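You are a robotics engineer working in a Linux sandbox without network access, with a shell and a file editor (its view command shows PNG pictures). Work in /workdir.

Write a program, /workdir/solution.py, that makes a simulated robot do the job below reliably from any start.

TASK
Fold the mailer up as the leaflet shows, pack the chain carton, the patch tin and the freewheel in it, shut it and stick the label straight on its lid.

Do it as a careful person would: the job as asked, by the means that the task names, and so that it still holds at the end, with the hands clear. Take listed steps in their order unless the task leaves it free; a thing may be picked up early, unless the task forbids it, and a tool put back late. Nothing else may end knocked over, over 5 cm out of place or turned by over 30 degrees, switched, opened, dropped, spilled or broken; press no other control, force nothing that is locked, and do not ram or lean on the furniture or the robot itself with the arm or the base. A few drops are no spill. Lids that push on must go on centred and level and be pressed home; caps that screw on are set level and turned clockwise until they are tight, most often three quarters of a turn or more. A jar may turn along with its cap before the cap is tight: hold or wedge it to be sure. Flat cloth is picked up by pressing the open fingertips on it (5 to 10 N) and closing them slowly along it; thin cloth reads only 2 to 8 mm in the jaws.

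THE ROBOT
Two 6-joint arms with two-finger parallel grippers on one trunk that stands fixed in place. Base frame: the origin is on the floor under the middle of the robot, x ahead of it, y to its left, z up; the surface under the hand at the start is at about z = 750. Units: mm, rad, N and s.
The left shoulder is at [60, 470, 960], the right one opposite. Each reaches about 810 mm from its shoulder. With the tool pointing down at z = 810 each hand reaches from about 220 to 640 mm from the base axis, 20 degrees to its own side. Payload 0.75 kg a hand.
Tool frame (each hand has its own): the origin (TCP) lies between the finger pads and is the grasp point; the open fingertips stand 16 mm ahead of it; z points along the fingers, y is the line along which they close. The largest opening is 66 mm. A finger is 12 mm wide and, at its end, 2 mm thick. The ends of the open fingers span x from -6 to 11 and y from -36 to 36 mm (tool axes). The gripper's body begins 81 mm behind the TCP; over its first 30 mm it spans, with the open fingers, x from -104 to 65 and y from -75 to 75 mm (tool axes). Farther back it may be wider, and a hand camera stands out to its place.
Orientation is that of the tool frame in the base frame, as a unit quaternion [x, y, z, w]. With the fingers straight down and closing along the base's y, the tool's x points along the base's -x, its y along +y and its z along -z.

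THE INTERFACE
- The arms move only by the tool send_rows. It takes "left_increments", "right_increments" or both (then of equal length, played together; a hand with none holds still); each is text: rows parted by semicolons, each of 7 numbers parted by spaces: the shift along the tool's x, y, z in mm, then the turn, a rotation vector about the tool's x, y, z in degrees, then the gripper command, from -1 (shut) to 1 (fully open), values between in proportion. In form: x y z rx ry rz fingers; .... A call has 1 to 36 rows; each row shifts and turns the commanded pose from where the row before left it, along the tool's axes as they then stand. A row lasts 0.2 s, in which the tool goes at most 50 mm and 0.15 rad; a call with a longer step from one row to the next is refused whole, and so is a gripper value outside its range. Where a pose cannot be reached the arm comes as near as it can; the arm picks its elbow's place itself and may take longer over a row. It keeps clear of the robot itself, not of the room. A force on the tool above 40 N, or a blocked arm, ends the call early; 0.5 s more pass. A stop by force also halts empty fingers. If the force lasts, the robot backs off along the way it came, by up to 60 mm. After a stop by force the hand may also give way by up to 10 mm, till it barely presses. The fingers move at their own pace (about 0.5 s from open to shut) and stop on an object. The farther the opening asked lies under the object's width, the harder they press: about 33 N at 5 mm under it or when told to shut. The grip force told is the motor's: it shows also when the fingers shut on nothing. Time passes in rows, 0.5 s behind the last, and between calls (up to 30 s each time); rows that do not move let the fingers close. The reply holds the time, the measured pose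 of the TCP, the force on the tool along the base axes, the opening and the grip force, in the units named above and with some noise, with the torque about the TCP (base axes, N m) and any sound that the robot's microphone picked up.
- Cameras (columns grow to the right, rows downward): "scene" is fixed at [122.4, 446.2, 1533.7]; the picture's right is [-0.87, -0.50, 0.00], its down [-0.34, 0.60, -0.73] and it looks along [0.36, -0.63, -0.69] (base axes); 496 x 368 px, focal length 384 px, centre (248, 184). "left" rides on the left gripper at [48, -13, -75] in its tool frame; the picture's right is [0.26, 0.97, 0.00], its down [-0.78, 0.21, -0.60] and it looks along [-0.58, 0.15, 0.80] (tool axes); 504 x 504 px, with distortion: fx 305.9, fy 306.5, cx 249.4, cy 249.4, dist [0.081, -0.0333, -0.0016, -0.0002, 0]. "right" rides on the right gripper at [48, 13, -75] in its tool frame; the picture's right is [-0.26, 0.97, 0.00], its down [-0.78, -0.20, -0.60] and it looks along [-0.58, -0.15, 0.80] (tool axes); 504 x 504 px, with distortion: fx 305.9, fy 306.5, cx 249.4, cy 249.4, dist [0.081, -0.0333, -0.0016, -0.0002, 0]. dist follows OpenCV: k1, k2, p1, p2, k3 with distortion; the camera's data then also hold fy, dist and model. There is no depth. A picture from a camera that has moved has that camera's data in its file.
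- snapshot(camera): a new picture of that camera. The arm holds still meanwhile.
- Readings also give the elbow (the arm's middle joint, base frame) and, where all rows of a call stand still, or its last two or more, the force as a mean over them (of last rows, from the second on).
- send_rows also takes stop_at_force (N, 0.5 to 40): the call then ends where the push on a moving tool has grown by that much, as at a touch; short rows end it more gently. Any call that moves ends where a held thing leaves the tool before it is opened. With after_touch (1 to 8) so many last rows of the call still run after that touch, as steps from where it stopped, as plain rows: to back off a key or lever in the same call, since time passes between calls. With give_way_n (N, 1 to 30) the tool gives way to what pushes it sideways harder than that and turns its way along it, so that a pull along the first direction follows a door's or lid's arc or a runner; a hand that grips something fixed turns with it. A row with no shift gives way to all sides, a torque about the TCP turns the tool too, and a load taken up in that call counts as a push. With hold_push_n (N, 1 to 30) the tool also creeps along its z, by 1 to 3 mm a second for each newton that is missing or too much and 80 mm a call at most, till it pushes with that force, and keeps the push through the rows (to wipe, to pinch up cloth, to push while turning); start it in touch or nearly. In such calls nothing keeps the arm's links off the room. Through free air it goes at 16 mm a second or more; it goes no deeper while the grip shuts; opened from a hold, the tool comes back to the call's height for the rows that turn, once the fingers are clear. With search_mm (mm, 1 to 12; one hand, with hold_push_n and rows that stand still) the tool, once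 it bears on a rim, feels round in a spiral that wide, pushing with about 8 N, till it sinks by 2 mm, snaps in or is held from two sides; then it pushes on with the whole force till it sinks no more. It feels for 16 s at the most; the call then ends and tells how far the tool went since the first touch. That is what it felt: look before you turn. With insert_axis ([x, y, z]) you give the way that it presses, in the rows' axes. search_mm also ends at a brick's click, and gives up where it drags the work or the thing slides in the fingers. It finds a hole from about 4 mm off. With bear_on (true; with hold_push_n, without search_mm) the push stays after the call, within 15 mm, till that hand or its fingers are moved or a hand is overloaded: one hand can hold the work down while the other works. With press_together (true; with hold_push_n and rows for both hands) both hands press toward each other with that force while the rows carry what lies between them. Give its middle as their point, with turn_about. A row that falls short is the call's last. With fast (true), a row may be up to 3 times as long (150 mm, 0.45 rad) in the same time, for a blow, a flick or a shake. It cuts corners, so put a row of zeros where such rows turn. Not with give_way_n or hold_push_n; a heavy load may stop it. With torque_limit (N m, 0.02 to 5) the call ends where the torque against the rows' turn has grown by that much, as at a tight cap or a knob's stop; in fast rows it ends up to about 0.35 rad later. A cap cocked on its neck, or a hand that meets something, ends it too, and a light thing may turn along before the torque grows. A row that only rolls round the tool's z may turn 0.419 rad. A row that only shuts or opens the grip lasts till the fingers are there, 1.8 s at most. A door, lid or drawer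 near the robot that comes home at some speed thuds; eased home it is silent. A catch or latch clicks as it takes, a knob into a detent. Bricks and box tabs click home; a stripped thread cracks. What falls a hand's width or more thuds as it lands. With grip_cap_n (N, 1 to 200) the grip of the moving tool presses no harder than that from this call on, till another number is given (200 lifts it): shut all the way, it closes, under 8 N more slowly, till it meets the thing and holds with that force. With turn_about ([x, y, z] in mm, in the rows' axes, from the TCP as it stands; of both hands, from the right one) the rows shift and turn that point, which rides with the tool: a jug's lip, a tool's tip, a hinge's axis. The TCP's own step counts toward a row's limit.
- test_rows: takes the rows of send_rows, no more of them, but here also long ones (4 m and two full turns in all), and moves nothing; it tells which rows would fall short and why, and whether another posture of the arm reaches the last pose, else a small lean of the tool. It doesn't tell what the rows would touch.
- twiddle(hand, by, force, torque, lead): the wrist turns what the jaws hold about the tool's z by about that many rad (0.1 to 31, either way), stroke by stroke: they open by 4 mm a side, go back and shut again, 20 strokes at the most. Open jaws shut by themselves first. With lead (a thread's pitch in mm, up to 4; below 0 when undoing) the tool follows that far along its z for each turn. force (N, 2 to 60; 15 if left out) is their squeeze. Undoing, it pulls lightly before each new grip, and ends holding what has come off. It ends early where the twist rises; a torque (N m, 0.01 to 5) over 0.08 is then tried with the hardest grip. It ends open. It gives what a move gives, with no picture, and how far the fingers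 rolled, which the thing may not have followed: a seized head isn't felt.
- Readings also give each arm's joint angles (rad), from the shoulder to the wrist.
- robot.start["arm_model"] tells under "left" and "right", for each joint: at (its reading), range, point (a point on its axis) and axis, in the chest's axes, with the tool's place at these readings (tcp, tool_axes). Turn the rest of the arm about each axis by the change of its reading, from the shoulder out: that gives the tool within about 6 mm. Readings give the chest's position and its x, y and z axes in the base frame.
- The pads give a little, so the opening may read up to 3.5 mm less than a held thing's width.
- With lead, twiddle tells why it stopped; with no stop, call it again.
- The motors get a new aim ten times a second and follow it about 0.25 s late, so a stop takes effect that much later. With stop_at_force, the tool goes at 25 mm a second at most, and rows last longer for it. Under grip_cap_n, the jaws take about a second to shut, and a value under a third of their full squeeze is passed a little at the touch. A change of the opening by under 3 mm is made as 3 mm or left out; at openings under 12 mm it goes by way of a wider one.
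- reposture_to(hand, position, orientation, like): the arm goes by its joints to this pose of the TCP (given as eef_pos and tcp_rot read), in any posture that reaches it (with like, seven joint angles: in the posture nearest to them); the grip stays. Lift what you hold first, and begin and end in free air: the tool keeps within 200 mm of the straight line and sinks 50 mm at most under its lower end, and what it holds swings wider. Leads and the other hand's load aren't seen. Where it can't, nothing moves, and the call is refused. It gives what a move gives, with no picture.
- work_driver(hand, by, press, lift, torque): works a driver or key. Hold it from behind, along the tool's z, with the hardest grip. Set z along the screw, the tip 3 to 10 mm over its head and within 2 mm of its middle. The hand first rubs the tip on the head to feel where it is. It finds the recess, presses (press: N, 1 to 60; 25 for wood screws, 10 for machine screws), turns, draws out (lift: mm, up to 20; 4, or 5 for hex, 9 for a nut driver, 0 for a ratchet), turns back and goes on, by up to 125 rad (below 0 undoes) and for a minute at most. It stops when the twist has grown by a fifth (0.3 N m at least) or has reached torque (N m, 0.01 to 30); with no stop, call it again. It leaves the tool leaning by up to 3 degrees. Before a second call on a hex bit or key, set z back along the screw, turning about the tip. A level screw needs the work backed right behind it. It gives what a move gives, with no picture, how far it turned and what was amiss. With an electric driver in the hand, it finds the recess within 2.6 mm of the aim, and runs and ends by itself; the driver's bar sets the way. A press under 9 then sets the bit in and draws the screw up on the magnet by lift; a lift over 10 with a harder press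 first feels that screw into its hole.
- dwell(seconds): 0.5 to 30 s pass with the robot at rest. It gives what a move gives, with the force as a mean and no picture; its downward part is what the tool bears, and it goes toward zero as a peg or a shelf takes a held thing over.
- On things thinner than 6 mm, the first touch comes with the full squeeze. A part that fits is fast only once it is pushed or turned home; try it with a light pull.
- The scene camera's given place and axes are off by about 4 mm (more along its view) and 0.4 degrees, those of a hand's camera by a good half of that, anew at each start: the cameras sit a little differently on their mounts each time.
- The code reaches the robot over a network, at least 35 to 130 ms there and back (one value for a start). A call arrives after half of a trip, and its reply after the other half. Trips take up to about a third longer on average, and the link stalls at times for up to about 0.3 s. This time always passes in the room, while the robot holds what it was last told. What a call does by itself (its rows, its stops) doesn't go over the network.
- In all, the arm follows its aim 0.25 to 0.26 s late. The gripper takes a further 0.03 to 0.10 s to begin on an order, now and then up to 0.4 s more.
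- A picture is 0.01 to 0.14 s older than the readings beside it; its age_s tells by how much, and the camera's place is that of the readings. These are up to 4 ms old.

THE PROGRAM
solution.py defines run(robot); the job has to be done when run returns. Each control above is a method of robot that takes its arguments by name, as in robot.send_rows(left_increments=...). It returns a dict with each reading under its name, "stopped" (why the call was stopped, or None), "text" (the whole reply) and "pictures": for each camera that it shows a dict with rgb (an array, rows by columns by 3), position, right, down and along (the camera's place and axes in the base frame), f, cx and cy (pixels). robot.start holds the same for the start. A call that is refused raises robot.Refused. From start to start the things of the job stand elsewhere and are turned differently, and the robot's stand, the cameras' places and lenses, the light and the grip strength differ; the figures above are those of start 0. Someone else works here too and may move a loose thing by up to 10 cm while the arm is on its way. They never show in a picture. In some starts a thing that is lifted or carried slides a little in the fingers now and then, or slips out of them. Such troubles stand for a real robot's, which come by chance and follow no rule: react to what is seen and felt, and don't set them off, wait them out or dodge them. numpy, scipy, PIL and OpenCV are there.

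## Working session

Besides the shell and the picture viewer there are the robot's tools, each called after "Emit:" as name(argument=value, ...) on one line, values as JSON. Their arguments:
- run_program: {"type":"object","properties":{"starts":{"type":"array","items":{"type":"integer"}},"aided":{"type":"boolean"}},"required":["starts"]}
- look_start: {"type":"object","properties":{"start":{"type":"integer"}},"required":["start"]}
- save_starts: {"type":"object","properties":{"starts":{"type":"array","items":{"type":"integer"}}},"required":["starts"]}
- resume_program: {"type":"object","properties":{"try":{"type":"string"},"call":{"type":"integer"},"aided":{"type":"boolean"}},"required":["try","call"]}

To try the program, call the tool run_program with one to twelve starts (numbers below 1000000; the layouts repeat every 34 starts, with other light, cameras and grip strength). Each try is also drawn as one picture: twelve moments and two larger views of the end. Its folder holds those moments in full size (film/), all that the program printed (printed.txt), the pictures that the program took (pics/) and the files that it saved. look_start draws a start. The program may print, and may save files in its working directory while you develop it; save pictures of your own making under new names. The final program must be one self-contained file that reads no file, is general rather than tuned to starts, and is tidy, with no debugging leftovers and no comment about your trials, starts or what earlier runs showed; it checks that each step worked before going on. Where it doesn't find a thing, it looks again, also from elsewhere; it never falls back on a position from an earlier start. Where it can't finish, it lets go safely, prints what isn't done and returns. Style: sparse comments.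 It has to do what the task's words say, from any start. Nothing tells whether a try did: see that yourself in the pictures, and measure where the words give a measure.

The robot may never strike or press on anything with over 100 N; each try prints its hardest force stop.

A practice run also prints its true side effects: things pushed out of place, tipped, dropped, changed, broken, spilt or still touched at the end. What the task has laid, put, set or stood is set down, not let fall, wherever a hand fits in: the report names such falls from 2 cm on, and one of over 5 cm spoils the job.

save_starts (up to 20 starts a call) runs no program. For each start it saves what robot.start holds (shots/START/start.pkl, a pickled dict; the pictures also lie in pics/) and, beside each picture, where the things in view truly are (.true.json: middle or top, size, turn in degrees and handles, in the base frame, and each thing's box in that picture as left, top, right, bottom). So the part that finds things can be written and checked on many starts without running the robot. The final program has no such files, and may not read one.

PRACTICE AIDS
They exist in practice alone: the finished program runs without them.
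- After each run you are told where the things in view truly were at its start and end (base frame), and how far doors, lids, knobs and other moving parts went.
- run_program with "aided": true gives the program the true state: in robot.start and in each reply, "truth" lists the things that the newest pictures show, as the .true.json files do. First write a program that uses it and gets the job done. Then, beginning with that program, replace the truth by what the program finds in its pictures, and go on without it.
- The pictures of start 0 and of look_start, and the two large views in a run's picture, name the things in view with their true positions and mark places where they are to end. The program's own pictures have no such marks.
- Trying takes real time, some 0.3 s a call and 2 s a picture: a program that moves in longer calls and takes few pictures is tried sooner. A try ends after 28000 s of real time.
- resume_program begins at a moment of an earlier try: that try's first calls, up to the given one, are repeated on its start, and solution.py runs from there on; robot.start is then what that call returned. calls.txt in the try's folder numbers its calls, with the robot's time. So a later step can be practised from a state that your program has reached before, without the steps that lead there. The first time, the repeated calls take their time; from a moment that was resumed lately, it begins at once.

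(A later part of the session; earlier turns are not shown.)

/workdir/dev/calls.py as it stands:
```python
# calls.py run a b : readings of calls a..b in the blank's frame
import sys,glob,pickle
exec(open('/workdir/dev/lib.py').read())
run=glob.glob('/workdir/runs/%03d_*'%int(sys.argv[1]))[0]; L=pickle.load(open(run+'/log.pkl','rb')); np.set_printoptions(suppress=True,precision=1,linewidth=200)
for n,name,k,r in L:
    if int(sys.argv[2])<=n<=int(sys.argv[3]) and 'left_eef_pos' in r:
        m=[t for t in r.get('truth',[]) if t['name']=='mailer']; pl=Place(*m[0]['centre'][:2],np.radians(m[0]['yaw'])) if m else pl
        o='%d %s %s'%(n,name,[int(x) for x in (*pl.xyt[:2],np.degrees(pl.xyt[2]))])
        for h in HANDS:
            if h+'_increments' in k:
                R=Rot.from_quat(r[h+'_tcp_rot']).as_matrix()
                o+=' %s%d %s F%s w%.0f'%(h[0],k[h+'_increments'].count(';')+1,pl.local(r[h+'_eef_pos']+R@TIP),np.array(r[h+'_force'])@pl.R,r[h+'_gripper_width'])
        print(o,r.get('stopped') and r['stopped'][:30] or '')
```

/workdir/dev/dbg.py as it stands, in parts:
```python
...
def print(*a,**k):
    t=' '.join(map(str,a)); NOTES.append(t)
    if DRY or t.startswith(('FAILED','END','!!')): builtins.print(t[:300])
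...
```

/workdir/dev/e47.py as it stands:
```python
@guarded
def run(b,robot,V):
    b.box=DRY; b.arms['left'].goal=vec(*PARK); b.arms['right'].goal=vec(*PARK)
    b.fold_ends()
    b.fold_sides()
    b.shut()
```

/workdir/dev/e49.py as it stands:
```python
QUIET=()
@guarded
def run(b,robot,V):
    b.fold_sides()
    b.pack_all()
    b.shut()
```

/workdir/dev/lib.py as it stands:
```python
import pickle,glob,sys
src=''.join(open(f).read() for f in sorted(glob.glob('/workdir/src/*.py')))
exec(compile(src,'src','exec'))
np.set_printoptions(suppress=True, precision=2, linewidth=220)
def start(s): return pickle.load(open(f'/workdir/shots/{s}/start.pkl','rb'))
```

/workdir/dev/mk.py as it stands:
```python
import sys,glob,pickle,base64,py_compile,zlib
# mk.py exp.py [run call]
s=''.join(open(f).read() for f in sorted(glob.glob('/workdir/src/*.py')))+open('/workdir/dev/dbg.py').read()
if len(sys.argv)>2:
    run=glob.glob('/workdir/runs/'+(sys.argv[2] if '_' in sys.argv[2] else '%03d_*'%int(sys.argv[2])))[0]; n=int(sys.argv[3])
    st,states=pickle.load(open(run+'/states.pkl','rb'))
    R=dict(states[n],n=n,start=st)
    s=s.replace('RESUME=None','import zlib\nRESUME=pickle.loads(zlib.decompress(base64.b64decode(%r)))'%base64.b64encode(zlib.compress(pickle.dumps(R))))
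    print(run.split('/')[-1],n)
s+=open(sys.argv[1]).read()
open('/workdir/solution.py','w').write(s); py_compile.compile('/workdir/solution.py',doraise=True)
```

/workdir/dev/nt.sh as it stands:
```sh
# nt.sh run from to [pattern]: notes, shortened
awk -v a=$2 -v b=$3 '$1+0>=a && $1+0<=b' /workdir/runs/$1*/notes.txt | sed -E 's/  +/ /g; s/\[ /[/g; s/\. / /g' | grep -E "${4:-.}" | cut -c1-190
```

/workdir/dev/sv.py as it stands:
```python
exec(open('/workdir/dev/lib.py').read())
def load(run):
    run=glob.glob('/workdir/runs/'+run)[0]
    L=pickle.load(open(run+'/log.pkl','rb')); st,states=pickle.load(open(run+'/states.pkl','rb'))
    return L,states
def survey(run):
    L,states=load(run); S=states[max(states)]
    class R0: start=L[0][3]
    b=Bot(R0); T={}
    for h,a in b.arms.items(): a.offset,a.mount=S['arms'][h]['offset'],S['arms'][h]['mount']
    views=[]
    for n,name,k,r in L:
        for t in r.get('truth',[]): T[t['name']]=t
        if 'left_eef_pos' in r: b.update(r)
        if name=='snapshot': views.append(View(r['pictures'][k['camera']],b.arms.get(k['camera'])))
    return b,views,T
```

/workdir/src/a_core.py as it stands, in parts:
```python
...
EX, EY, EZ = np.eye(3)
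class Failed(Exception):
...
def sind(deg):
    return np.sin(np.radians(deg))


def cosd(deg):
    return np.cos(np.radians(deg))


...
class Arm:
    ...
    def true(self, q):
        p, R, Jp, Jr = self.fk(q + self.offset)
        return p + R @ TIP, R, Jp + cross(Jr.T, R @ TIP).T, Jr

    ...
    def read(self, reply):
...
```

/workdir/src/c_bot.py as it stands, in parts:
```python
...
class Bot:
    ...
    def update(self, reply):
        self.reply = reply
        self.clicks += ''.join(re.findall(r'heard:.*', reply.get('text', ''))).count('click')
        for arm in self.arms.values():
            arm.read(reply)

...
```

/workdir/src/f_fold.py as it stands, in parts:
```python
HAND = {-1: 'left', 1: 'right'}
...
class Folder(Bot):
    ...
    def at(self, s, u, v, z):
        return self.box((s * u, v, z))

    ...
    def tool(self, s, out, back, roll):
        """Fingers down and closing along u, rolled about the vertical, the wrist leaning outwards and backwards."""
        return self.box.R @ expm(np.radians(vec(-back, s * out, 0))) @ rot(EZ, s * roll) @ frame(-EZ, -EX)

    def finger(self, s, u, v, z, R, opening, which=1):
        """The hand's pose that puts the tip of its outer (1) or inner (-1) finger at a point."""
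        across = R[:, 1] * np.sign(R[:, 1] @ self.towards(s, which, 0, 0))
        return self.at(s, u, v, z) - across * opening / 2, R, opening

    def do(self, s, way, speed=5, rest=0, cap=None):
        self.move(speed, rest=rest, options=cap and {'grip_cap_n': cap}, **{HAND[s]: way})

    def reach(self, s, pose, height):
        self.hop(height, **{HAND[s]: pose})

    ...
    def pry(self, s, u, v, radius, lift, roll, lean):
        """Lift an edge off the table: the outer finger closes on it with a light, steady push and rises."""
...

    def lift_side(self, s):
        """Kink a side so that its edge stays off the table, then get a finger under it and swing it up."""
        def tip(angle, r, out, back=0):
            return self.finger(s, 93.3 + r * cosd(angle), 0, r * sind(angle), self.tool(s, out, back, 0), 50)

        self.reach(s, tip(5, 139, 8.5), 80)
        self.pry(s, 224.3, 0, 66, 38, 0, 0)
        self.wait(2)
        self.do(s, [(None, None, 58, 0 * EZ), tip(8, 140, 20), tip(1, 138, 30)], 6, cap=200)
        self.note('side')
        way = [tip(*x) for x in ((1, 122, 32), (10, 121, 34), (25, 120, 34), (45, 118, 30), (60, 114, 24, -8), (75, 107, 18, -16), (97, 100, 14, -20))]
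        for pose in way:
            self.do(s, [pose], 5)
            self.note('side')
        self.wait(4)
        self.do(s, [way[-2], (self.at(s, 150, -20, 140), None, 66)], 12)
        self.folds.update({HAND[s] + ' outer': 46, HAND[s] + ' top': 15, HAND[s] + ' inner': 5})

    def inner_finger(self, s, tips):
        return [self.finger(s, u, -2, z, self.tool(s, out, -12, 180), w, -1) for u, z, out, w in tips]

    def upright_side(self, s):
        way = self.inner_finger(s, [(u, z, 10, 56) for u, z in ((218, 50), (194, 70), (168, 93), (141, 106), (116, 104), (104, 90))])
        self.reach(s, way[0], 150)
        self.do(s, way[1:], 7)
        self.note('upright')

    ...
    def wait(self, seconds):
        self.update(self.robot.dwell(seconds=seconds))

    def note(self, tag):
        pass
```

```bash
cd /workdir; python - <<'E'
s=open('src/f_fold.py').read()
a=s.index("    def lift_side"); b=s.index("    def inner_finger")
s=s[:a]+'''    def lift_side(self, s):
        """Kink a side so that its edge stays off the table, then get a finger under it and swing it up."""
        def tip(angle, r, out, back=0, opening=44):
            return self.finger(s, 93.3 + r * cosd(angle), 0, r * sind(angle), self.tool(s, out, back, 0), opening)

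        for attempt in range(3):
            self.reach(s, tip(5, 139, 8.5, 0, 58), 80)
            self.pry(s, 224.3, 0, 66, 35, 0, 0)
            self.do(s, [(*tip(12, 136, 10, 0, 58), 0 * EZ), tip(6, 138, 24), tip(0, 134, 28)], 7, cap=200)
            self.note('side')
            self.do(s, [tip(*x) for x in ((0, 123, 28), (10, 122, 30), (25, 120, 32), (45, 112, 32))], 5)
            self.note('side')
            self.do(s, [tip(*x) for x in ((54, 85, 32, -4), (62, 55, 28, -10), (62, 55, 28, -10, 0))], 6, rest=3)
            self.note('side')
            if self.arms[HAND[s]].width > 1.2:
                break
            self.do(s, [(None, None, 58), tip(62, 120, 28, -10, 58)], 12)
        else:
            raise Failed('the side does not come up')
        self.do(s, [tip(62, 55, 28, -10, 30), tip(80, 52, 10, -18, 30), tip(98, 52, -4, -22, 30)], 5)
        self.note('side')
        self.wait(4)
        self.do(s, [tip(62, 55, 28, -10), tip(54, 85, 32, -4), tip(48, 140, 32), (self.at(s, 190, -20, 150), None, 66)], 12)
        self.folds.update({HAND[s] + ' outer': 48, HAND[s] + ' top': 5, HAND[s] + ' inner': 5})

'''+s[b:]
open('src/f_fold.py','w').write(s)
E
python dev/mk.py dev/e47.py; for x in 335 365; do python dev/dry.py 19 $x -25 | grep -i -E "fail|exc|fold_sides"; done; python - <<'E'
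import json,glob
o=[]
for i in range(34):
    t=json.load(open(glob.glob('/workdir/shots/%d/pics/*scene.true.json'%i)[0])); t=t if isinstance(t,list) else [v for v in t.values() if isinstance(v,list)][0]
    o+=[(int(x['centre'][1]),int(x['centre'][0]),int(x['yaw']),i) for x in t if x['name']=='label']
print(sorted(o)[::-1])
E
```

```text
DRY b.fold_sides() | self.do(s, [(p,), (None, None, Non -> r:rail|right inner 4
DRY b.fold_sides() | self.do(s, [(*self.about_back(grip -> r:rail|right inner 4 l:rail|r:rail 11
DRY b.fold_sides() | self.do(s, [tip(62, 55, 28, -10, 3 -> l:d405|flap -17 l:rail|r:rail 1
DRY b.fold_sides() | self.do(s, [tip(62, 55, 28, -10),  -> l:d405|flap -20
DRY b.fold_sides() | self.do(s, [(p,), (None, None, Non -> r:rail|right inner 4
DRY b.fold_sides() | self.do(s, [(*self.about_back(grip -> r:rail|right inner 4 l:rail|r:rail 11
DRY b.fold_sides() | self.do(s, [tip(62, 55, 28, -10, 3 -> l:d405|flap -17 l:rail|r:rail 1
DRY b.fold_sides() | self.do(s, [tip(62, 55, 28, -10),  -> l:d405|flap -20
[(-330, 442, -123, 17), (-356, 509, -112, 26), (-358, 482, -78, 30), (-374, 508, -80, 1), (-397, 443, -94, 31), (-399, 531, -118, 2), (-413, 488, -84, 25), (-417, 492, -124, 9), (-437, 481, -127, 3), (-439, 544, -117, 4), (-441, 340, -107, 8), (-447, 535, -78, 29), (-450, 473, -87, 14), (-452, 430, -61, 11), (-462, 386, -100, 5), (-463, 541, -59, 10), (-467, 454, -64, 27), (-471, 590, -57, 13), (-476, 598, -91, 0), (-478, 512, -55, 16), (-481, 428, -72, 22), (-486, 588, -78, 23), (-486, 397, -76, 24), (-489, 536, -115, 33), (-491, 529, -122, 15), (-493, 387, -100, 32), (-502, 458, -123, 7), (-515, 433, -71, 28), (-515, 401, -99, 6), (-517, 453, -126, 20), (-525, 474, -80, 18), (-526, 374, -119, 21), (-612, 311, -70, 12)]
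```

```bash
cd /workdir; python - <<'E'
s=open('src/f_fold.py').read()
s=s.replace("""back=0, opening=44):
            return self.finger(s, 93.3 + r * cosd(angle), 0, r""","""back=0, opening=56):
            return self.finger(s, 93.3 + r * cosd(angle), -15, r""")
s=s.replace("tip(5, 139, 8.5, 0, 58), 80)","tip(5, 139, 8.5), 80)").replace("self.pry(s, 224.3, 0, 66, 35, 0, 0)","self.pry(s, 224.3, -15, 66, 35, 0, 0)").replace("tip(12, 136, 10, 0, 58)","tip(12, 136, 10)")
s=s.replace("(54, 85, 32, -4), (62, 55, 28, -10), (62, 55, 28, -10, 0))]","(52, 85, 32, -4), (60, 57, 30, -10), (60, 57, 30, -10, 0))]")
s=s.replace("[(None, None, 58), tip(62, 120, 28, -10, 58)]","[(None, None, 56), tip(60, 120, 30, -10)]")
s=s.replace("[tip(62, 55, 28, -10, 30), tip(80, 52, 10, -18, 30), tip(98, 52, -4, -22, 30)]","[tip(60, 57, 30, -10), tip(80, 57, 20, -18), tip(99, 57, 14, -20)]")
s=s.replace("[tip(62, 55, 28, -10), tip(54, 85, 32, -4), tip(48, 140, 32), (self.at(s, 190, -20, 150), None, 66)]","[tip(80, 57, 20, -18), tip(58, 60, 30, -10), tip(48, 90, 34, -4), tip(42, 145, 34), (self.at(s, 195, -20, 150), None, 66)]")
open('src/f_fold.py','w').write(s)
E
python dev/mk.py dev/e47.py; for x in 335 365; do python dev/dry.py 19 $x -25 | grep -i -E "fail|exc|fold_sides"; done;  python dev/mk.py dev/e49.py 087_start26 231
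```

```text
DRY b.fold_sides() | self.do(s, [(p,), (None, None, Non -> r:rail|right inner 4
DRY b.fold_sides() | self.do(s, [(*self.about_back(grip -> r:rail|right inner 4 l:rail|r:rail 11
DRY b.fold_sides() | self.do(s, [tip(60, 57, 30, -10),  -> l:d405|flap -4
DRY b.fold_sides() | self.do(s, [tip(80, 57, 20, -18),  -> l:d405|flap 2
DRY b.fold_sides() | self.do(s, [(p,), (None, None, Non -> r:rail|right inner 4
DRY b.fold_sides() | self.do(s, [(*self.about_back(grip -> r:rail|right inner 4 l:rail|r:rail 11
DRY b.fold_sides() | self.do(s, [tip(60, 57, 30, -10),  -> l:d405|flap -4
DRY b.fold_sides() | self.do(s, [tip(80, 57, 20, -18),  -> l:d405|flap 5
087_start26 231
```

Emit:
resume_program(try="087_start26", call=231, aided=true)

```text
start 26: the program ran to its end; ended at 671 s after 7 calls; force stops 1, the hardest at 40 N; side effects: spares box is still touched; spares box right side is still touched; spares box right roll is still touched; spares box right inner is still touched; picture: runs/091_start26/film.png
truly, at the start (base frame, mm): mailer middle [243.0, -110.0, 751.0], turned -75.0 degrees; chain carton middle [473.0, 103.0, 759.0], turned -89.0 degrees; mailer inside top [247.0, -109.0, 753.0], turned -75.0 degrees; patch tin middle [556.0, 261.0, 758.0], turned 48.0 degrees; freewheel middle [275.0, 197.0, 758.0], turned -154.0 degrees; label middle [509.0, -356.0, 825.0], turned -112.0 degrees; mailer left back ear middle [298.0, 23.0, 751.0], turned to 0.0 degrees (shut 90.0, open 0.0); mailer left lid wing middle [386.0, 36.0, 751.0], turned to 0.0 degrees (shut 90.0, open 0.0); mailer right back ear middle [356.0, -199.0, 751.0], turned to 0.0 degrees (shut 90.0, open 0.0); mailer right outer wall middle [275.0, -231.0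, 751.0], turned to -0.0 degrees (shut 90.0, open 0.0); mailer left inner wall middle [194.0, 78.0, 751.0], turned to 0.0 degrees (shut 90.0, open 0.0); mailer back wall middle [328.0, -88.0, 751.0], turned to -0.0 degrees (shut 90.0, open 0.0); mailer left wall top middle [203.0, 45.0, 751.0], turned to 0.0 degrees (shut 90.0, open 0.0); mailer right wall top middle [283.0, -265.0, 751.0], turned to 0.0 degrees (shut 90.0, open 0.0); mailer left outer wall middle [211.0, 11.0, 751.0], turned to -0.0 degrees (shut 90.0, open 0.0); mailer right inner wall middle [292.0, -298.0, 751.0], turned to 0.0 degrees (shut 90.0, open 0.0)
truly, at the end (base frame, mm): mailer middle [356.0, -27.0, 751.0], turned -89.0 degrees; chain carton middle [354.0, 290.0, 759.0], turned -180.0 degrees; mailer inside top [360.0, -27.0, 753.0], turned -89.0 degrees; patch tin middle [556.0, 261.0, 758.0], turned 48.0 degrees; freewheel middle [468.0, 278.0, 758.0], turned -176.0 degrees; label middle [509.0, -356.0, 825.0], turned -112.0 degrees; mailer right wall top middle [358.0, -150.0, 811.0], turned to -0.9 degrees (shut 90.0, open 0.0); mailer right inner wall middle [358.0, -164.0, 843.0], turned to 3.2 degrees (shut 90.0, open 0.0); mailer right outer wall middle [358.0, -134.0, 780.0], turned to 64.1 degrees (shut 90.0, open 0.0); mailer left outer wall middle [355.0, 98.0, 752.0], turned to 0.6 degrees (shut 90.0, open 0.0); mailer right front ear middle [324.0, -117.0, 783.0], turned to 90.4 degrees (shut 90.0, open 0.0); mailer left back ear middle [442.0, 59.0, 776.0], turned to 101.9 degrees (shut 90.0, open 0.0); mailer left front ear middle [322.0, 61.0, 783.0], turned to 93.2 degrees (shut 90.0, open 0.0); mailer left wall top middle [355.0, 133.0, 752.0], turned to -0.1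 degrees (shut 90.0, open 0.0); mailer back wall middle [445.0, -26.0, 752.0], turned to 0.0 degrees (shut 90.0, open 0.0); mailer right back ear middle [444.0, -111.0, 776.0], turned to 101.7 degrees (shut 90.0, open 0.0)
truly, parts that move: mailer left back ear turns from 90 (shut) to 0 (open) degrees: 0 at the start, 0 to 101.9 on the way, 101.9 at the end; mailer left lid wing turns from 90 (shut) to 0 (open) degrees: 0 at the start, 0 to 0.5 on the way, 0.5 at the end; mailer right back ear turns from 90 (shut) to 0 (open) degrees: 0 at the start, 0 to 101.7 on the way, 101.7 at the end; mailer right outer wall turns from 90 (shut) to 0 (open) degrees: -0 at the start, -0 to 64.1 on the way, 64.1 at the end; mailer left inner wall turns from 90 (shut) to 0 (open) degrees: 0 at the start, 0 to 0.1 on the way, 0.1 at the end; mailer back wall turns from 90 (shut) to 0 (open) degrees: -0 at the start, -0 to -0 on the way, 0 at the end; mailer left wall top turns from 90 (shut) to 0 (open) degrees: 0 at the start, -0.1 to 0 on the way, -0.1 at the end; mailer right wall top turns from 90 (shut) to 0 (open) degrees: 0 at the start, -1.3 to 14.8 on the way, -0.9 at the end
FAILED 238 stopped in row 16 (right hand): the force on the tool passed its limit at 40 N (the readings are from after the stop); the commanded pose is now the measured one ['fold_sides', 'lift_side', 'do']
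END 238 670.9 [356 -27 751 y-89 t0] LBE102 LFE93 RBE102 RFE90 RIW3 ROW64
```

```bash
cd /workdir; sh dev/nt.sh 091 231 320 'side|pried|curl|upright|squee|low|push|==|stop|eased' | sed -E 's/(FW|[LR]FE)[0-9]+ ?//g; s/ t[0-9]\]/]/'; sed -i "s/run=glob.glob('\/workdir\/runs\/%03d_\*'%int(sys.argv\[1\]))\[0\]/run=glob.glob('\/workdir\/runs\/'+sys.argv[1]+'*')[0]/" dev/calls.py; python dev/calls.py 091 237 238; cat dev/geo.py | head -30; python - <<'E'
import cv2,glob
f=sorted(glob.glob('/workdir/runs/091*/film/*.png'))[-1]; im=cv2.imread(f); print(f,im.shape); cv2.imwrite('/workdir/tmp/m.png',im)
E
```

```text
235 pried r [190.6 -15.2 38.4] e[5 -0.2 -0.9] F[10 -4 -4] w49 [356 -27 751 y-89] LBE102 RIW18 RWT15 
236 side r [202.2 -14.9 14.3] e[-0.4 0.1 1.2] F[0 0 9] w56 [356 -27 751 y-89] LBE102 RIW3 
237 side r [150.9 -14 92.6] e[2.1 1 -1.5] F[2 -1 -7] w56 [356 -27 751 y-89] LBE102 RIW12 ROW36 RWT9 
237 send_rows [356, -27, -89] r24 [148.5 -19.9  87. ] F[ 2.5 -0.5 -6.8] w56 
238 send_rows [356, -27, -89] r19 [111.1 -21.   49.3] F[ 3.9 -1.1 -0.1] w4 stopped in row 16 (right hand)
# offline clearance checker and schematic renderer
exec(open('/workdir/dev/lib.py').read())
import mujoco, itertools
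from scipy.spatial import ConvexHull
def box(x,y,z): return np.array(list(itertools.product(x,y,z)),float)
def finger(s):
    P=[]
    for d,x0,x1,y0,y1 in ((0,0,9.5,0,2),(16,-6,15,1,7.5),(60,-23,30,5,25),(66,-25,32,6,26),(90,-20,25,8,28)):
        P+=[(x-4.7,s*y,-d) for x in (x0,x1) for y in (y0,y1)]
    return np.array(P,float)
G={'f+':finger(1),'f-':finger(-1),'rail':box((-25,21),(-76,76),(-90,-117)),'cam':box((42,64),(-16,28),(-88,-112)),
   'd405':box((-120,-70),(-23,23),(-110,-157)),'mount':box((-80,30),(-25,25),(-125,-160)),'body':box((-32,28),(-38,38),(-117,-215)),'wrist':box((-30,25),(-32,32),(-215,-290))}
def hull(P): return P[ConvexHull(P).vertices]
PV={n:hull(np.array([(u,v,z) for u,v in p[3] for z in (0,CARD)])) for n,p in PANELS.items()}
FIX={'slab':box((-200,178),(-700,700),(600,838)),'table':box((100,900),(-700,400),(700,750))}
MESH={**{h[0]+':'+n:(P*[1,-1 if h=='left' and n=='cam' else 1,1]) for h in HANDS for n,P in G.items()},**PV,**FIX}
names=list(MESH)
xml='<mujoco><asset>'+''.join('<mesh name="m%d" vertex="%s"/>'%(i,' '.join('%.5f'%x for x in (MESH[n]/1000).ravel())) for i,n in enumerate(names))+'</asset><worldbody>'+''.join('<body mocap="true"><geom type="mesh" mesh="m%d"/></body>'%i for i in range(len(names)))+'</worldbody></mujoco>'
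M=mujoco.MjModel.from_xml_string(xml); Dd=mujoco.MjData(M)
def poses(place,folds,**hands):
    T={n:(np.zeros(3),np.eye(3)) for n in FIX}
    fr=panel_frames(place,folds); T.update({n:fr[n] for n in PANELS})
    for h,(p,R,w) in hands.items():
        for n in G: T[h[0]+':'+n]=(p+R[:,1]*w/2*{'f+':1,'f-':-1}.get(n,0),R)
    return T
EQ={n:ConvexHull(P).equations for n,P in MESH.items()}
def sat(a,c,T):
    f=lambda a,c:((((MESH[c]@T[c][1].T+T[c][0]-T[a][0])@T[a][1])@EQ[a][:,:3].T).min(0)+EQ[a][:,3]).max()
    return max(f(a,c),f(c,a))
def clear(place,folds,lim=12,**hands):
/workdir/runs/091_start26/film/11_671s.png (400, 640, 3)
```

View /workdir/tmp/m.png

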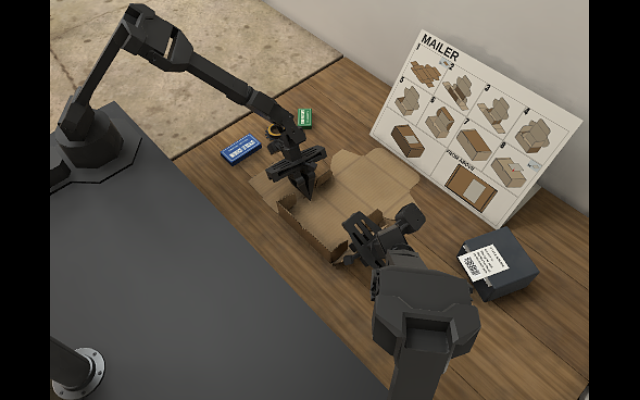

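```bash
cd /workdir; python - <<'E'
s=open('src/f_fold.py').read()
a=s.index("    def lift_side"); b=s.index("    def inner_finger")
s=s[:a]+'''    def lift_side(self, s):
        """Kink a side so that its edge stays off the table, then get a finger under it and swing it up."""
        def tip(angle, r, out, back=0):
            return self.finger(s, 93.3 + r * cosd(angle), -15, r * sind(angle), self.tool(s, out, back, 0), 58)

        self.reach(s, tip(5, 139, 8.5), 80)
        self.pry(s, 224.3, -15, 66, 35, 0, 0)
        self.do(s, [(*tip(12, 136, 10), 0 * EZ), tip(6, 138, 24), tip(0, 134, 28)], 7, cap=200)
        self.note('side')
        way = [tip(*x) for x in ((0, 123, 28), (10, 122, 30), (25, 120, 32), (45, 112, 32), (52, 85, 32, -5),
                                 (60, 60, 30, -12), (80, 58, 22, -21), (99, 58, 16, -24))]
        self.do(s, way, 5)
        self.note('side')
        self.wait(4)
        self.do(s, way[-2:-5:-1] + [tip(42, 145, 34), (self.at(s, 195, -20, 150), None, 66)], 12)
        self.folds.update({HAND[s] + ' outer': 48, HAND[s] + ' top': 3, HAND[s] + ' inner': 5})

'''+s[b:]
open('src/f_fold.py','w').write(s)
E
python dev/mk.py dev/e47.py; for x in 335 365; do python dev/dry.py 19 $x -25 | grep -i -E "fail|exc|fold_sides"; done;  python dev/mk.py dev/e49.py 087_start26 231
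```

```text
DRY b.fold_sides() | self.do(s, [(p,), (None, None, Non -> r:rail|right inner 4
DRY b.fold_sides() | self.do(s, [(*self.about_back(grip -> r:rail|right inner 4 l:rail|r:rail 11
DRY b.fold_sides() | self.do(s, [(p,), (None, None, Non -> r:rail|right inner 4
DRY b.fold_sides() | self.do(s, [(*self.about_back(grip -> r:rail|right inner 4 l:rail|r:rail 11
087_start26 231
```

Emit:
resume_program(try="087_start26", call=231, aided=true)

```text
start 26: the program ran to its end; ended at 858 s after 60 calls; force stops 0; side effects: spares box left back ear is still touched; picture: runs/092_start26/film.png
truly, at the start (base frame, mm): mailer middle [243.0, -110.0, 751.0], turned -75.0 degrees; chain carton middle [473.0, 103.0, 759.0], turned -89.0 degrees; mailer inside top [247.0, -109.0, 753.0], turned -75.0 degrees; patch tin middle [556.0, 261.0, 758.0], turned 48.0 degrees; freewheel middle [275.0, 197.0, 758.0], turned -154.0 degrees; label middle [509.0, -356.0, 825.0], turned -112.0 degrees; mailer left back ear middle [298.0, 23.0, 751.0], turned to 0.0 degrees (shut 90.0, open 0.0); mailer left lid wing middle [386.0, 36.0, 751.0], turned to 0.0 degrees (shut 90.0, open 0.0); mailer right back ear middle [356.0, -199.0, 751.0], turned to 0.0 degrees (shut 90.0, open 0.0); mailer right outer wall middle [275.0, -231.0, 751.0], turned to -0.0 degrees (shut 90.0, open 0.0); mailer left inner wall middle [194.0, 78.0, 751.0], turned to 0.0 degrees (shut 90.0, open 0.0); mailer back wall middle [328.0, -88.0, 751.0], turned to -0.0 degrees (shut 90.0, open 0.0); mailer left wall top middle [203.0, 45.0, 751.0], turned to 0.0 degrees (shut 90.0, open 0.0); mailer right wall top middle [283.0, -265.0, 751.0], turned to 0.0 degrees (shut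 90.0, open 0.0); mailer left outer wall middle [211.0, 11.0, 751.0], turned to -0.0 degrees (shut 90.0, open 0.0); mailer right inner wall middle [292.0, -298.0, 751.0], turned to 0.0 degrees (shut 90.0, open 0.0)
truly, at the end (base frame, mm): mailer middle [354.0, -29.0, 752.0], turned -89.0 degrees; chain carton middle [354.0, 290.0, 759.0], turned -180.0 degrees; mailer inside top [358.0, -29.0, 754.0], turned -89.0 degrees; patch tin middle [556.0, 261.0, 758.0], turned 48.0 degrees; freewheel middle [468.0, 278.0, 758.0], turned -176.0 degrees; label middle [509.0, -356.0, 825.0], turned -112.0 degrees; mailer left back ear middle [388.0, 62.0, 785.0], turned to 88.1 degrees (shut 90.0, open 0.0); mailer left front ear middle [320.0, 60.0, 783.0], turned to 91.8 degrees (shut 90.0, open 0.0); mailer left outer wall middle [352.0, 96.0, 752.0], turned to 0.6 degrees (shut 90.0, open 0.0); mailer right front ear middle [323.0, -121.0, 785.0], turned to 86.3 degrees (shut 90.0, open 0.0); mailer right back ear middle [392.0, -113.0, 786.0], turned to 101.5 degrees (shut 90.0, open 0.0); mailer left wall top middle [352.0, 131.0, 752.0], turned to -0.1 degrees (shut 90.0, open 0.0); mailer right lid wing middle [427.0, -132.0, 871.0], turned to 0.6 degrees (shut 90.0, open 0.0); mailer left lid wing middle [424.0, 78.0, 869.0], turned to 0.4 degrees (shut 90.0, open 0.0); mailer right outer wall middle [357.0, -154.0, 754.0], turned to 0.2 degrees (shut 90.0, open 0.0); mailer back wall middle [415.0, -28.0, 784.0], turned to 82.8 degrees (shut 90.0, open 0.0)
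truly, parts that move: mailer left back ear turns from 90 (shut) to 0 (open) degrees: 0 at the start, 0 to 101.9 on the way, 88.1 at the end; mailer left lid wing turns from 90 (shut) to 0 (open) degrees: 0 at the start, 0 to 0.5 on the way, 0.4 at the end; mailer right back ear turns from 90 (shut) to 0 (open) degrees: 0 at the start, 0 to 101.7 on the way, 101.5 at the end; mailer right outer wall turns from 90 (shut) to 0 (open) degrees: -0 at the start, -0 to 0.6 on the way, 0.2 at the end; mailer left inner wall turns from 90 (shut) to 0 (open) degrees: 0 at the start, 0 to 0.1 on the way, 0.1 at the end; mailer back wall turns from 90 (shut) to 0 (open) degrees: -0 at the start, -0 to 84.5 on the way, 82.8 at the end; mailer left wall top turns from 90 (shut) to 0 (open) degrees: 0 at the start, -0.1 to 0 on the way, -0.1 at the end; mailer right wall top turns from 90 (shut) to 0 (open) degrees: 0 at the start, -1.7 to 14.8 on the way, -1.1 at the end
FAILED 291 the tabs do not click ['fold_sides', 'click_tabs']
END 291 858.2 [354 -29 752 y-89 t1] BW83 LBE88 LFE92 RBE102 RFE86
```

```bash
cd /workdir; sh dev/nt.sh 092 231 245 | sed -E 's/(FW|[LR]FE)[0-9]+ ?//g; s/ t[0-9]\]/]/'
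```

```text
234 closed r [200.8 -14.8 3.8] e[5.2 0.2 0.5] F[14 -8 7] w48 [356 -27 751 y-89] LBE102 
235 pried r [191.2 -15.1 38.1] e[5.6 -0 -1.2] F[10 -3 -4] w48 [356 -27 751 y-89] LBE102 RIW18 RWT15 
236 side r [203.2 -14.2 14.7] e[1.5 0.8 1 ] F[2 -1 10] w58 [356 -27 751 y-89] LBE102 RIW2 
238 side r [59.4 -15.6 65 ] e[3 1.1 -0.1] F[8 -4 2] w58 [356 -27 751 y-90] LBE102 RBE102 
244 == t687 [356 -28 752 y-90] RBE102 RIW9 
```

```bash
cd /workdir; sed -i 's/self.pry(s, 224.3, -15, 66, 35, 0, 0)/self.pry(s, 224.3, -15, 66, 41, 0, 0)/; s/(\*tip(12, 136, 10), 0 \* EZ)/(*tip(15, 136, 10), 0 * EZ)/' src/f_fold.py; python dev/mk.py dev/e49.py 087_start26 231
```

```text
087_start26 231
```

Emit:
resume_program(try="087_start26", call=231, aided=true)

```text
start 26: the program ran to its end; ended at 1160 s after 183 calls; force stops 0; side effects: none; picture: runs/093_start26/film.png
truly, at the start (base frame, mm): mailer middle [243.0, -110.0, 751.0], turned -75.0 degrees; chain carton middle [473.0, 103.0, 759.0], turned -89.0 degrees; mailer inside top [247.0, -109.0, 753.0], turned -75.0 degrees; patch tin middle [556.0, 261.0, 758.0], turned 48.0 degrees; freewheel middle [275.0, 197.0, 758.0], turned -154.0 degrees; label middle [509.0, -356.0, 825.0], turned -112.0 degrees; mailer left back ear middle [298.0, 23.0, 751.0], turned to 0.0 degrees (shut 90.0, open 0.0); mailer left lid wing middle [386.0, 36.0, 751.0], turned to 0.0 degrees (shut 90.0, open 0.0); mailer right back ear middle [356.0, -199.0, 751.0], turned to 0.0 degrees (shut 90.0, open 0.0); mailer right outer wall middle [275.0, -231.0, 751.0], turned to -0.0 degrees (shut 90.0, open 0.0); mailer left inner wall middle [194.0, 78.0, 751.0], turned to 0.0 degrees (shut 90.0, open 0.0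); mailer back wall middle [328.0, -88.0, 751.0], turned to -0.0 degrees (shut 90.0, open 0.0); mailer left wall top middle [203.0, 45.0, 751.0], turned to 0.0 degrees (shut 90.0, open 0.0); mailer right wall top middle [283.0, -265.0, 751.0], turned to 0.0 degrees (shut 90.0, open 0.0); mailer left outer wall middle [211.0, 11.0, 751.0], turned to -0.0 degrees (shut 90.0, open 0.0); mailer right inner wall middle [292.0, -298.0, 751.0], turned to 0.0 degrees (shut 90.0, open 0.0)
truly, at the end (base frame, mm): mailer middle [348.0, -290.0, 751.0], turned -25.0 degrees; chain carton middle [354.0, 291.0, 759.0], turned -180.0 degrees; mailer inside top [349.0, -286.0, 753.0], turned -25.0 degrees; patch tin middle [319.0, -255.0, 761.0], turned 65.0 degrees; freewheel middle [354.0, -65.0, 758.0], turned 63.0 degrees; label middle [509.0, -356.0, 825.0], turned -112.0 degrees; mailer lid middle [383.0, -213.0, 861.0], turned to -31.9 degrees (shut 90.0, open 0.0); mailer tuck flap middle [401.0, -173.0, 932.0], turned to -0.7 degrees (shut 90.0, open 0.0); mailer left lid wing middle [288.0, -168.0, 861.0], turned to -1.4 degrees (shut 90.0, open 0.0); mailer right lid wing middle [479.0, -256.0, 861.0], turned to -1.1 degrees (shut 90.0, open 0.0); mailer left wall top middle [266.0, -252.0, 815.0], turned to 86.8 degrees (shut 90.0, open 0.0); mailer back wall middle [371.0, -239.0, 783.0], turned to 90.4 degrees (shut 90.0, open 0.0); mailer right wall top middle [430.0, -328.0, 815.0], turned to 81.0 degrees (shut 90.0, open 0.0); mailer left inner wall middle [269.0, -254.0, 784.0], turned to 92.5 degrees (shut 90.0, open 0.0); mailer front wall middle [324.0, -342.0, 783.0], turned to 89.5 degrees (shut 90.0, open 0.0); mailer right inner wall middle [426.0, -326.0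, 785.0], turned to 98.3 degrees (shut 90.0, open 0.0)
truly, parts that move: mailer left back ear turns from 90 (shut) to 0 (open) degrees: 0 at the start, 0 to 101.9 on the way, 89.5 at the end; mailer left lid wing turns from 90 (shut) to 0 (open) degrees: 0 at the start, -2.9 to 1.9 on the way, -1.4 at the end; mailer right back ear turns from 90 (shut) to 0 (open) degrees: 0 at the start, 0 to 101.7 on the way, 89.5 at the end; mailer right outer wall turns from 90 (shut) to 0 (open) degrees: -0 at the start, -0 to 92.5 on the way, 89.6 at the end; mailer left inner wall turns from 90 (shut) to 0 (open) degrees: 0 at the start, 0 to 106 on the way, 92.5 at the end; mailer back wall turns from 90 (shut) to 0 (open) degrees: -0 at the start, -0 to 90.7 on the way, 90.4 at the end; mailer left wall top turns from 90 (shut) to 0 (open) degrees: 0 at the start, -0.1 to 98.3 on the way, 86.8 at the end; mailer right wall top turns from 90 (shut) to 0 (open) degrees: 0 at the start, -1.2 to 94.7 on the way, 81 at the end
FAILED 414 the chain carton is not packed ['pack_all']
END 414 1160.0 [348 -290 751 y-25 t0] BW90 FW90 LIW92 LWT87 L-32 RIW98 RWT81
```

```bash
cd /workdir; sh dev/nt.sh 093 231 520 'side|pried|curl|upright|squee|==|surv|grip|down|over|wing|tuck|shut' | sed -E 's/(FW|[LR]FE)[0-9]+ ?//g; s/ t[0-9]\]/]/; s/RBE90 RIW9. ROW90 RWT8.//'
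```

```text
235 pried r [185.8 -15.3 45.5] e[4.5 -0.3 0.2] F[10 -4 -2] w48 [356 -27 751 y-89] LBE102 RIW27 RWT15 
236 side r [202.4 -15.5 14.7] e[0.7 -0.5 1.1] F[0 1 8] w58 [356 -27 751 y-89] LBE102 RIW8 
238 side r [65.5 -13.4 63.5] e[9.2 3.3 -1.6] F[16 -6 5] w59 [356 -27 751 y-89] LBE102 RIW10 ROW91 
244 == t688 [356 -28 752 y-89] RBE102 RIW10 ROW49 
263 == t753 [356 -27 753 y-88] BW81 LBE89 RIW10 
265 upright r [133.7 0.6 86.5] e[2.1 2.1 1.3] F[5 -5 3] w56 [353 -25 754 y-90] LBE91 RBE102 RIW15 ROW79 RWT5 
267 curl r [104.2 1.5 74.4] e[-2.5 2.9 6.1] F[9 -6 14] w56 [352 -22 751 y-90] LBE91 RBE102 RIW40 RLW-6 ROW90 RWT17 
269 curl r [103.2 1.2 58.4] e[-0.5 2.6 1.3] F[-3 3 8] w56 [352 -22 752 y-90] LBE91 RBE102 RIW42 ROW86 RWT75 
271 curl r [88.6 2.1 41 ] e[-1.2 3.8 3.8] F[4 -3 4] w53 [353 -23 752 y-90] LBE91 RBE93 RIW47 ROW88 RWT92 
273 squeezed r [86.7 0.7 22.4] e[-0.3 4.7 3.4] F[-9 6 -3] w15 [353 -26 752 y-90] LBE89 RBE90 RIW98 ROW89 RWT74 
286 == t823 [355 -26 751 y-89] BW88  
290 pried l [-179.3 -13.9 46.9] e[2.1 1.2 1.6] F[-4 0 -4] w39 [355 -28 751 y-88] LIW20 LOW3 LWT26 RBE90 RIW100 ROW90 RWT81 
291 side l [-202.4 -15.5 14.2] e[-0.7 -0.5 0.6] F[0 0 5] w58 [355 -28 751 y-88] LIW6 LWT9 RBE90 RIW100 ROW90 RWT81 
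293 side l [-61.9 -14.5 63.2] e[-5.6 2.2 -1.9] F[-14 -5 4] w59 [355 -28 751 y-88] LBE90 LIW6 LOW90 LWT10  
297 upright l [-130.5 -0.4 88.4] e[1 1.1 3.2] F[-6 -4 2] w56 [355 -28 751 y-88] LIW9 LOW78 LWT14  
298 curl l [-101.5 -3.7 56.7] e[2.3 -2.3 -0.3] F[-2 -2 6] w56 [355 -28 751 y-88] LBE92 LIW16 LOW86 LWT94  
300 curl l [-86.8 -0.6 42.3] e[3.1 1.1 5.1] F[-4 -2 2] w53 [355 -28 751 y-88] LBE90 LIW34 LOW88 LWT98  
302 squeezed l [-84.6 -4 23.6] e[2.4 0 4.6] F[10 5 -3] w16 [354 -27 752 y-88] LBE89 LIW92 LOW89 LWT78  
311 == t914 [354 -26 751 y-88] BW89 LIW93  
324 == t946 [353 -26 751 y-88] LBE90 LOW90 LWT87  
331 survey {'patch': (559, 263, 48), 'freew': (470, 279, 0), 'chain': (356, 292, 0)}
335 gripped l [-278.5 214 0.5] e[-0.8 -0.2 -1.5] F[0 -1 5] w39 [353 -26 751 y-88] LBE90 L-30 RIW98 ROW90 RWT81 
338 over l [-32.7 4.7 85.4] e[-0.7 0.7 -1.2] F[-13 -5 0] w39 [353 -26 751 y-88] BW89 LBE90 LIW93 LOW90 LWT87 L-30 RWT81 
339 down l [-30.9 4.1 3.5] e[1.1 0.1 -1.1] F[-3 -1 6] w39 [353 -26 751 y-88] BW89 LBE90 LIW93 LOW90 LWT87 L-30 RIW98 ROW90 
345 == t991 [353 -25 751 y-88] LBE90 LOW90 LWT87  
349 gripped l [-285.8 103.5 1.8] e[-1 -2.1 -0.2] F[-2 -6 9] w18 [353 -25 751 y-88] LBE90 LIW93 LOW90 LWT87 RIW98 ROW90 RWT81 
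352 over l [13.5 7.6 84.2] e[-1.5 3.6 -2.4] F[-17 -6 0] w17 [344 -220 751 y-35] BW91 LBE90 LLW2 LWT87 L-30 RIW98 RWT81 
353 down l [16.1 3.9 6.7] e[1.1 -0.1 2.1] F[-4 -2 7] w17 [353 -276 781 y-22 t32] LIW92 LLW-3 LOW90 LWT87 L-37 RIW98 RWT81 
359 == t1022 [348 -290 751 y-25] BW90 LIW92 LWT87 L-32 RIW98 RWT81 
370 survey {'chain': (356, 292, 0)}
381 survey {'chain': (357, 292, 0)}
392 survey {'chain': (356, 292, 0)}
403 survey {'chain': (356, 291, 0)}
414 survey {'chain': (356, 292, 0)}
```

```bash
cd /workdir; python dev/calls.py 093 349 354; python - <<'E'
exec(open('dev/sv.py').read())
L,S=load('093*')
for n,name,k,r in L:
    if n in (337,338,350,351,352): print(n,np.round(r['left_eef_pos']),r['left_joint angles'],Rot.from_quat(r['left_tcp_rot']).as_matrix().T.ravel())
E
ls runs/093*/film
```

```text
349 send_rows [353, -25, -88] l11 [-289.   103.5    2.9] F[-2.  -6.4  9. ] w18 
350 send_rows [353, -25, -88] l4 [-290.2  104.4   15.4] F[ 4.7  4.4 -5.2] w17 
351 send_rows [290, -37, -48] l20 [-161.3  192.7   34.2] F[ 8.6 -1.1 -5.5] w17 
352 send_rows [344, -220, -35] l16 [-90.6 161.1  85.5] F[-15.1   9.8  -0.3] w17 
353 send_rows [353, -276, -22] l13 [-83.6 221.7   8. ] F[-3.4  3.1  7.1] w17 
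354 send_rows [348, -290, -25] l9 [-97.5 230.6  91.4] F[-1.7  1.7 -4. ] w25 
337 [326. 213. 804.] [0.866, 0.311, 0.0, 2.124, -0.323, 0.606, 1.114] [-0.98  0.01 -0.22  0.01  1.    0.02  0.22  0.02 -0.98]
338 [359.   9. 853.] [1.068, 0.738, 0.0, 1.152, -0.216, 1.173, 1.134] [-0.98  0.01 -0.21  0.01  1.    0.02  0.21  0.02 -0.98]
350 [452. 260. 779.] [0.56, 0.757, 0.0, 1.408, -0.162, 1.262, -0.466] [-0.43  0.85  0.31  0.89  0.46 -0.01 -0.15  0.28 -0.95]
351 [316. 211. 798.] [0.93, 0.307, 0.0, 2.187, -0.517, 0.543, -1.789] [ 0.95 -0.01  0.3  -0.01 -1.   -0.03  0.3   0.03 -0.95]
352 [353. -36. 849.] [1.145, 0.881, 0.0, 0.909, -0.309, 1.258, -1.915] [ 0.95 -0.    0.31  0.   -1.   -0.03  0.31  0.03 -0.95]
00_647s.png
01_647s.png
02_689s.png
03_733s.png
04_754s.png
05_823s.png
06_870s.png
07_947s.png
08_992s.png
09_1023s.png
10_1137s.png
11_1160s.png
```

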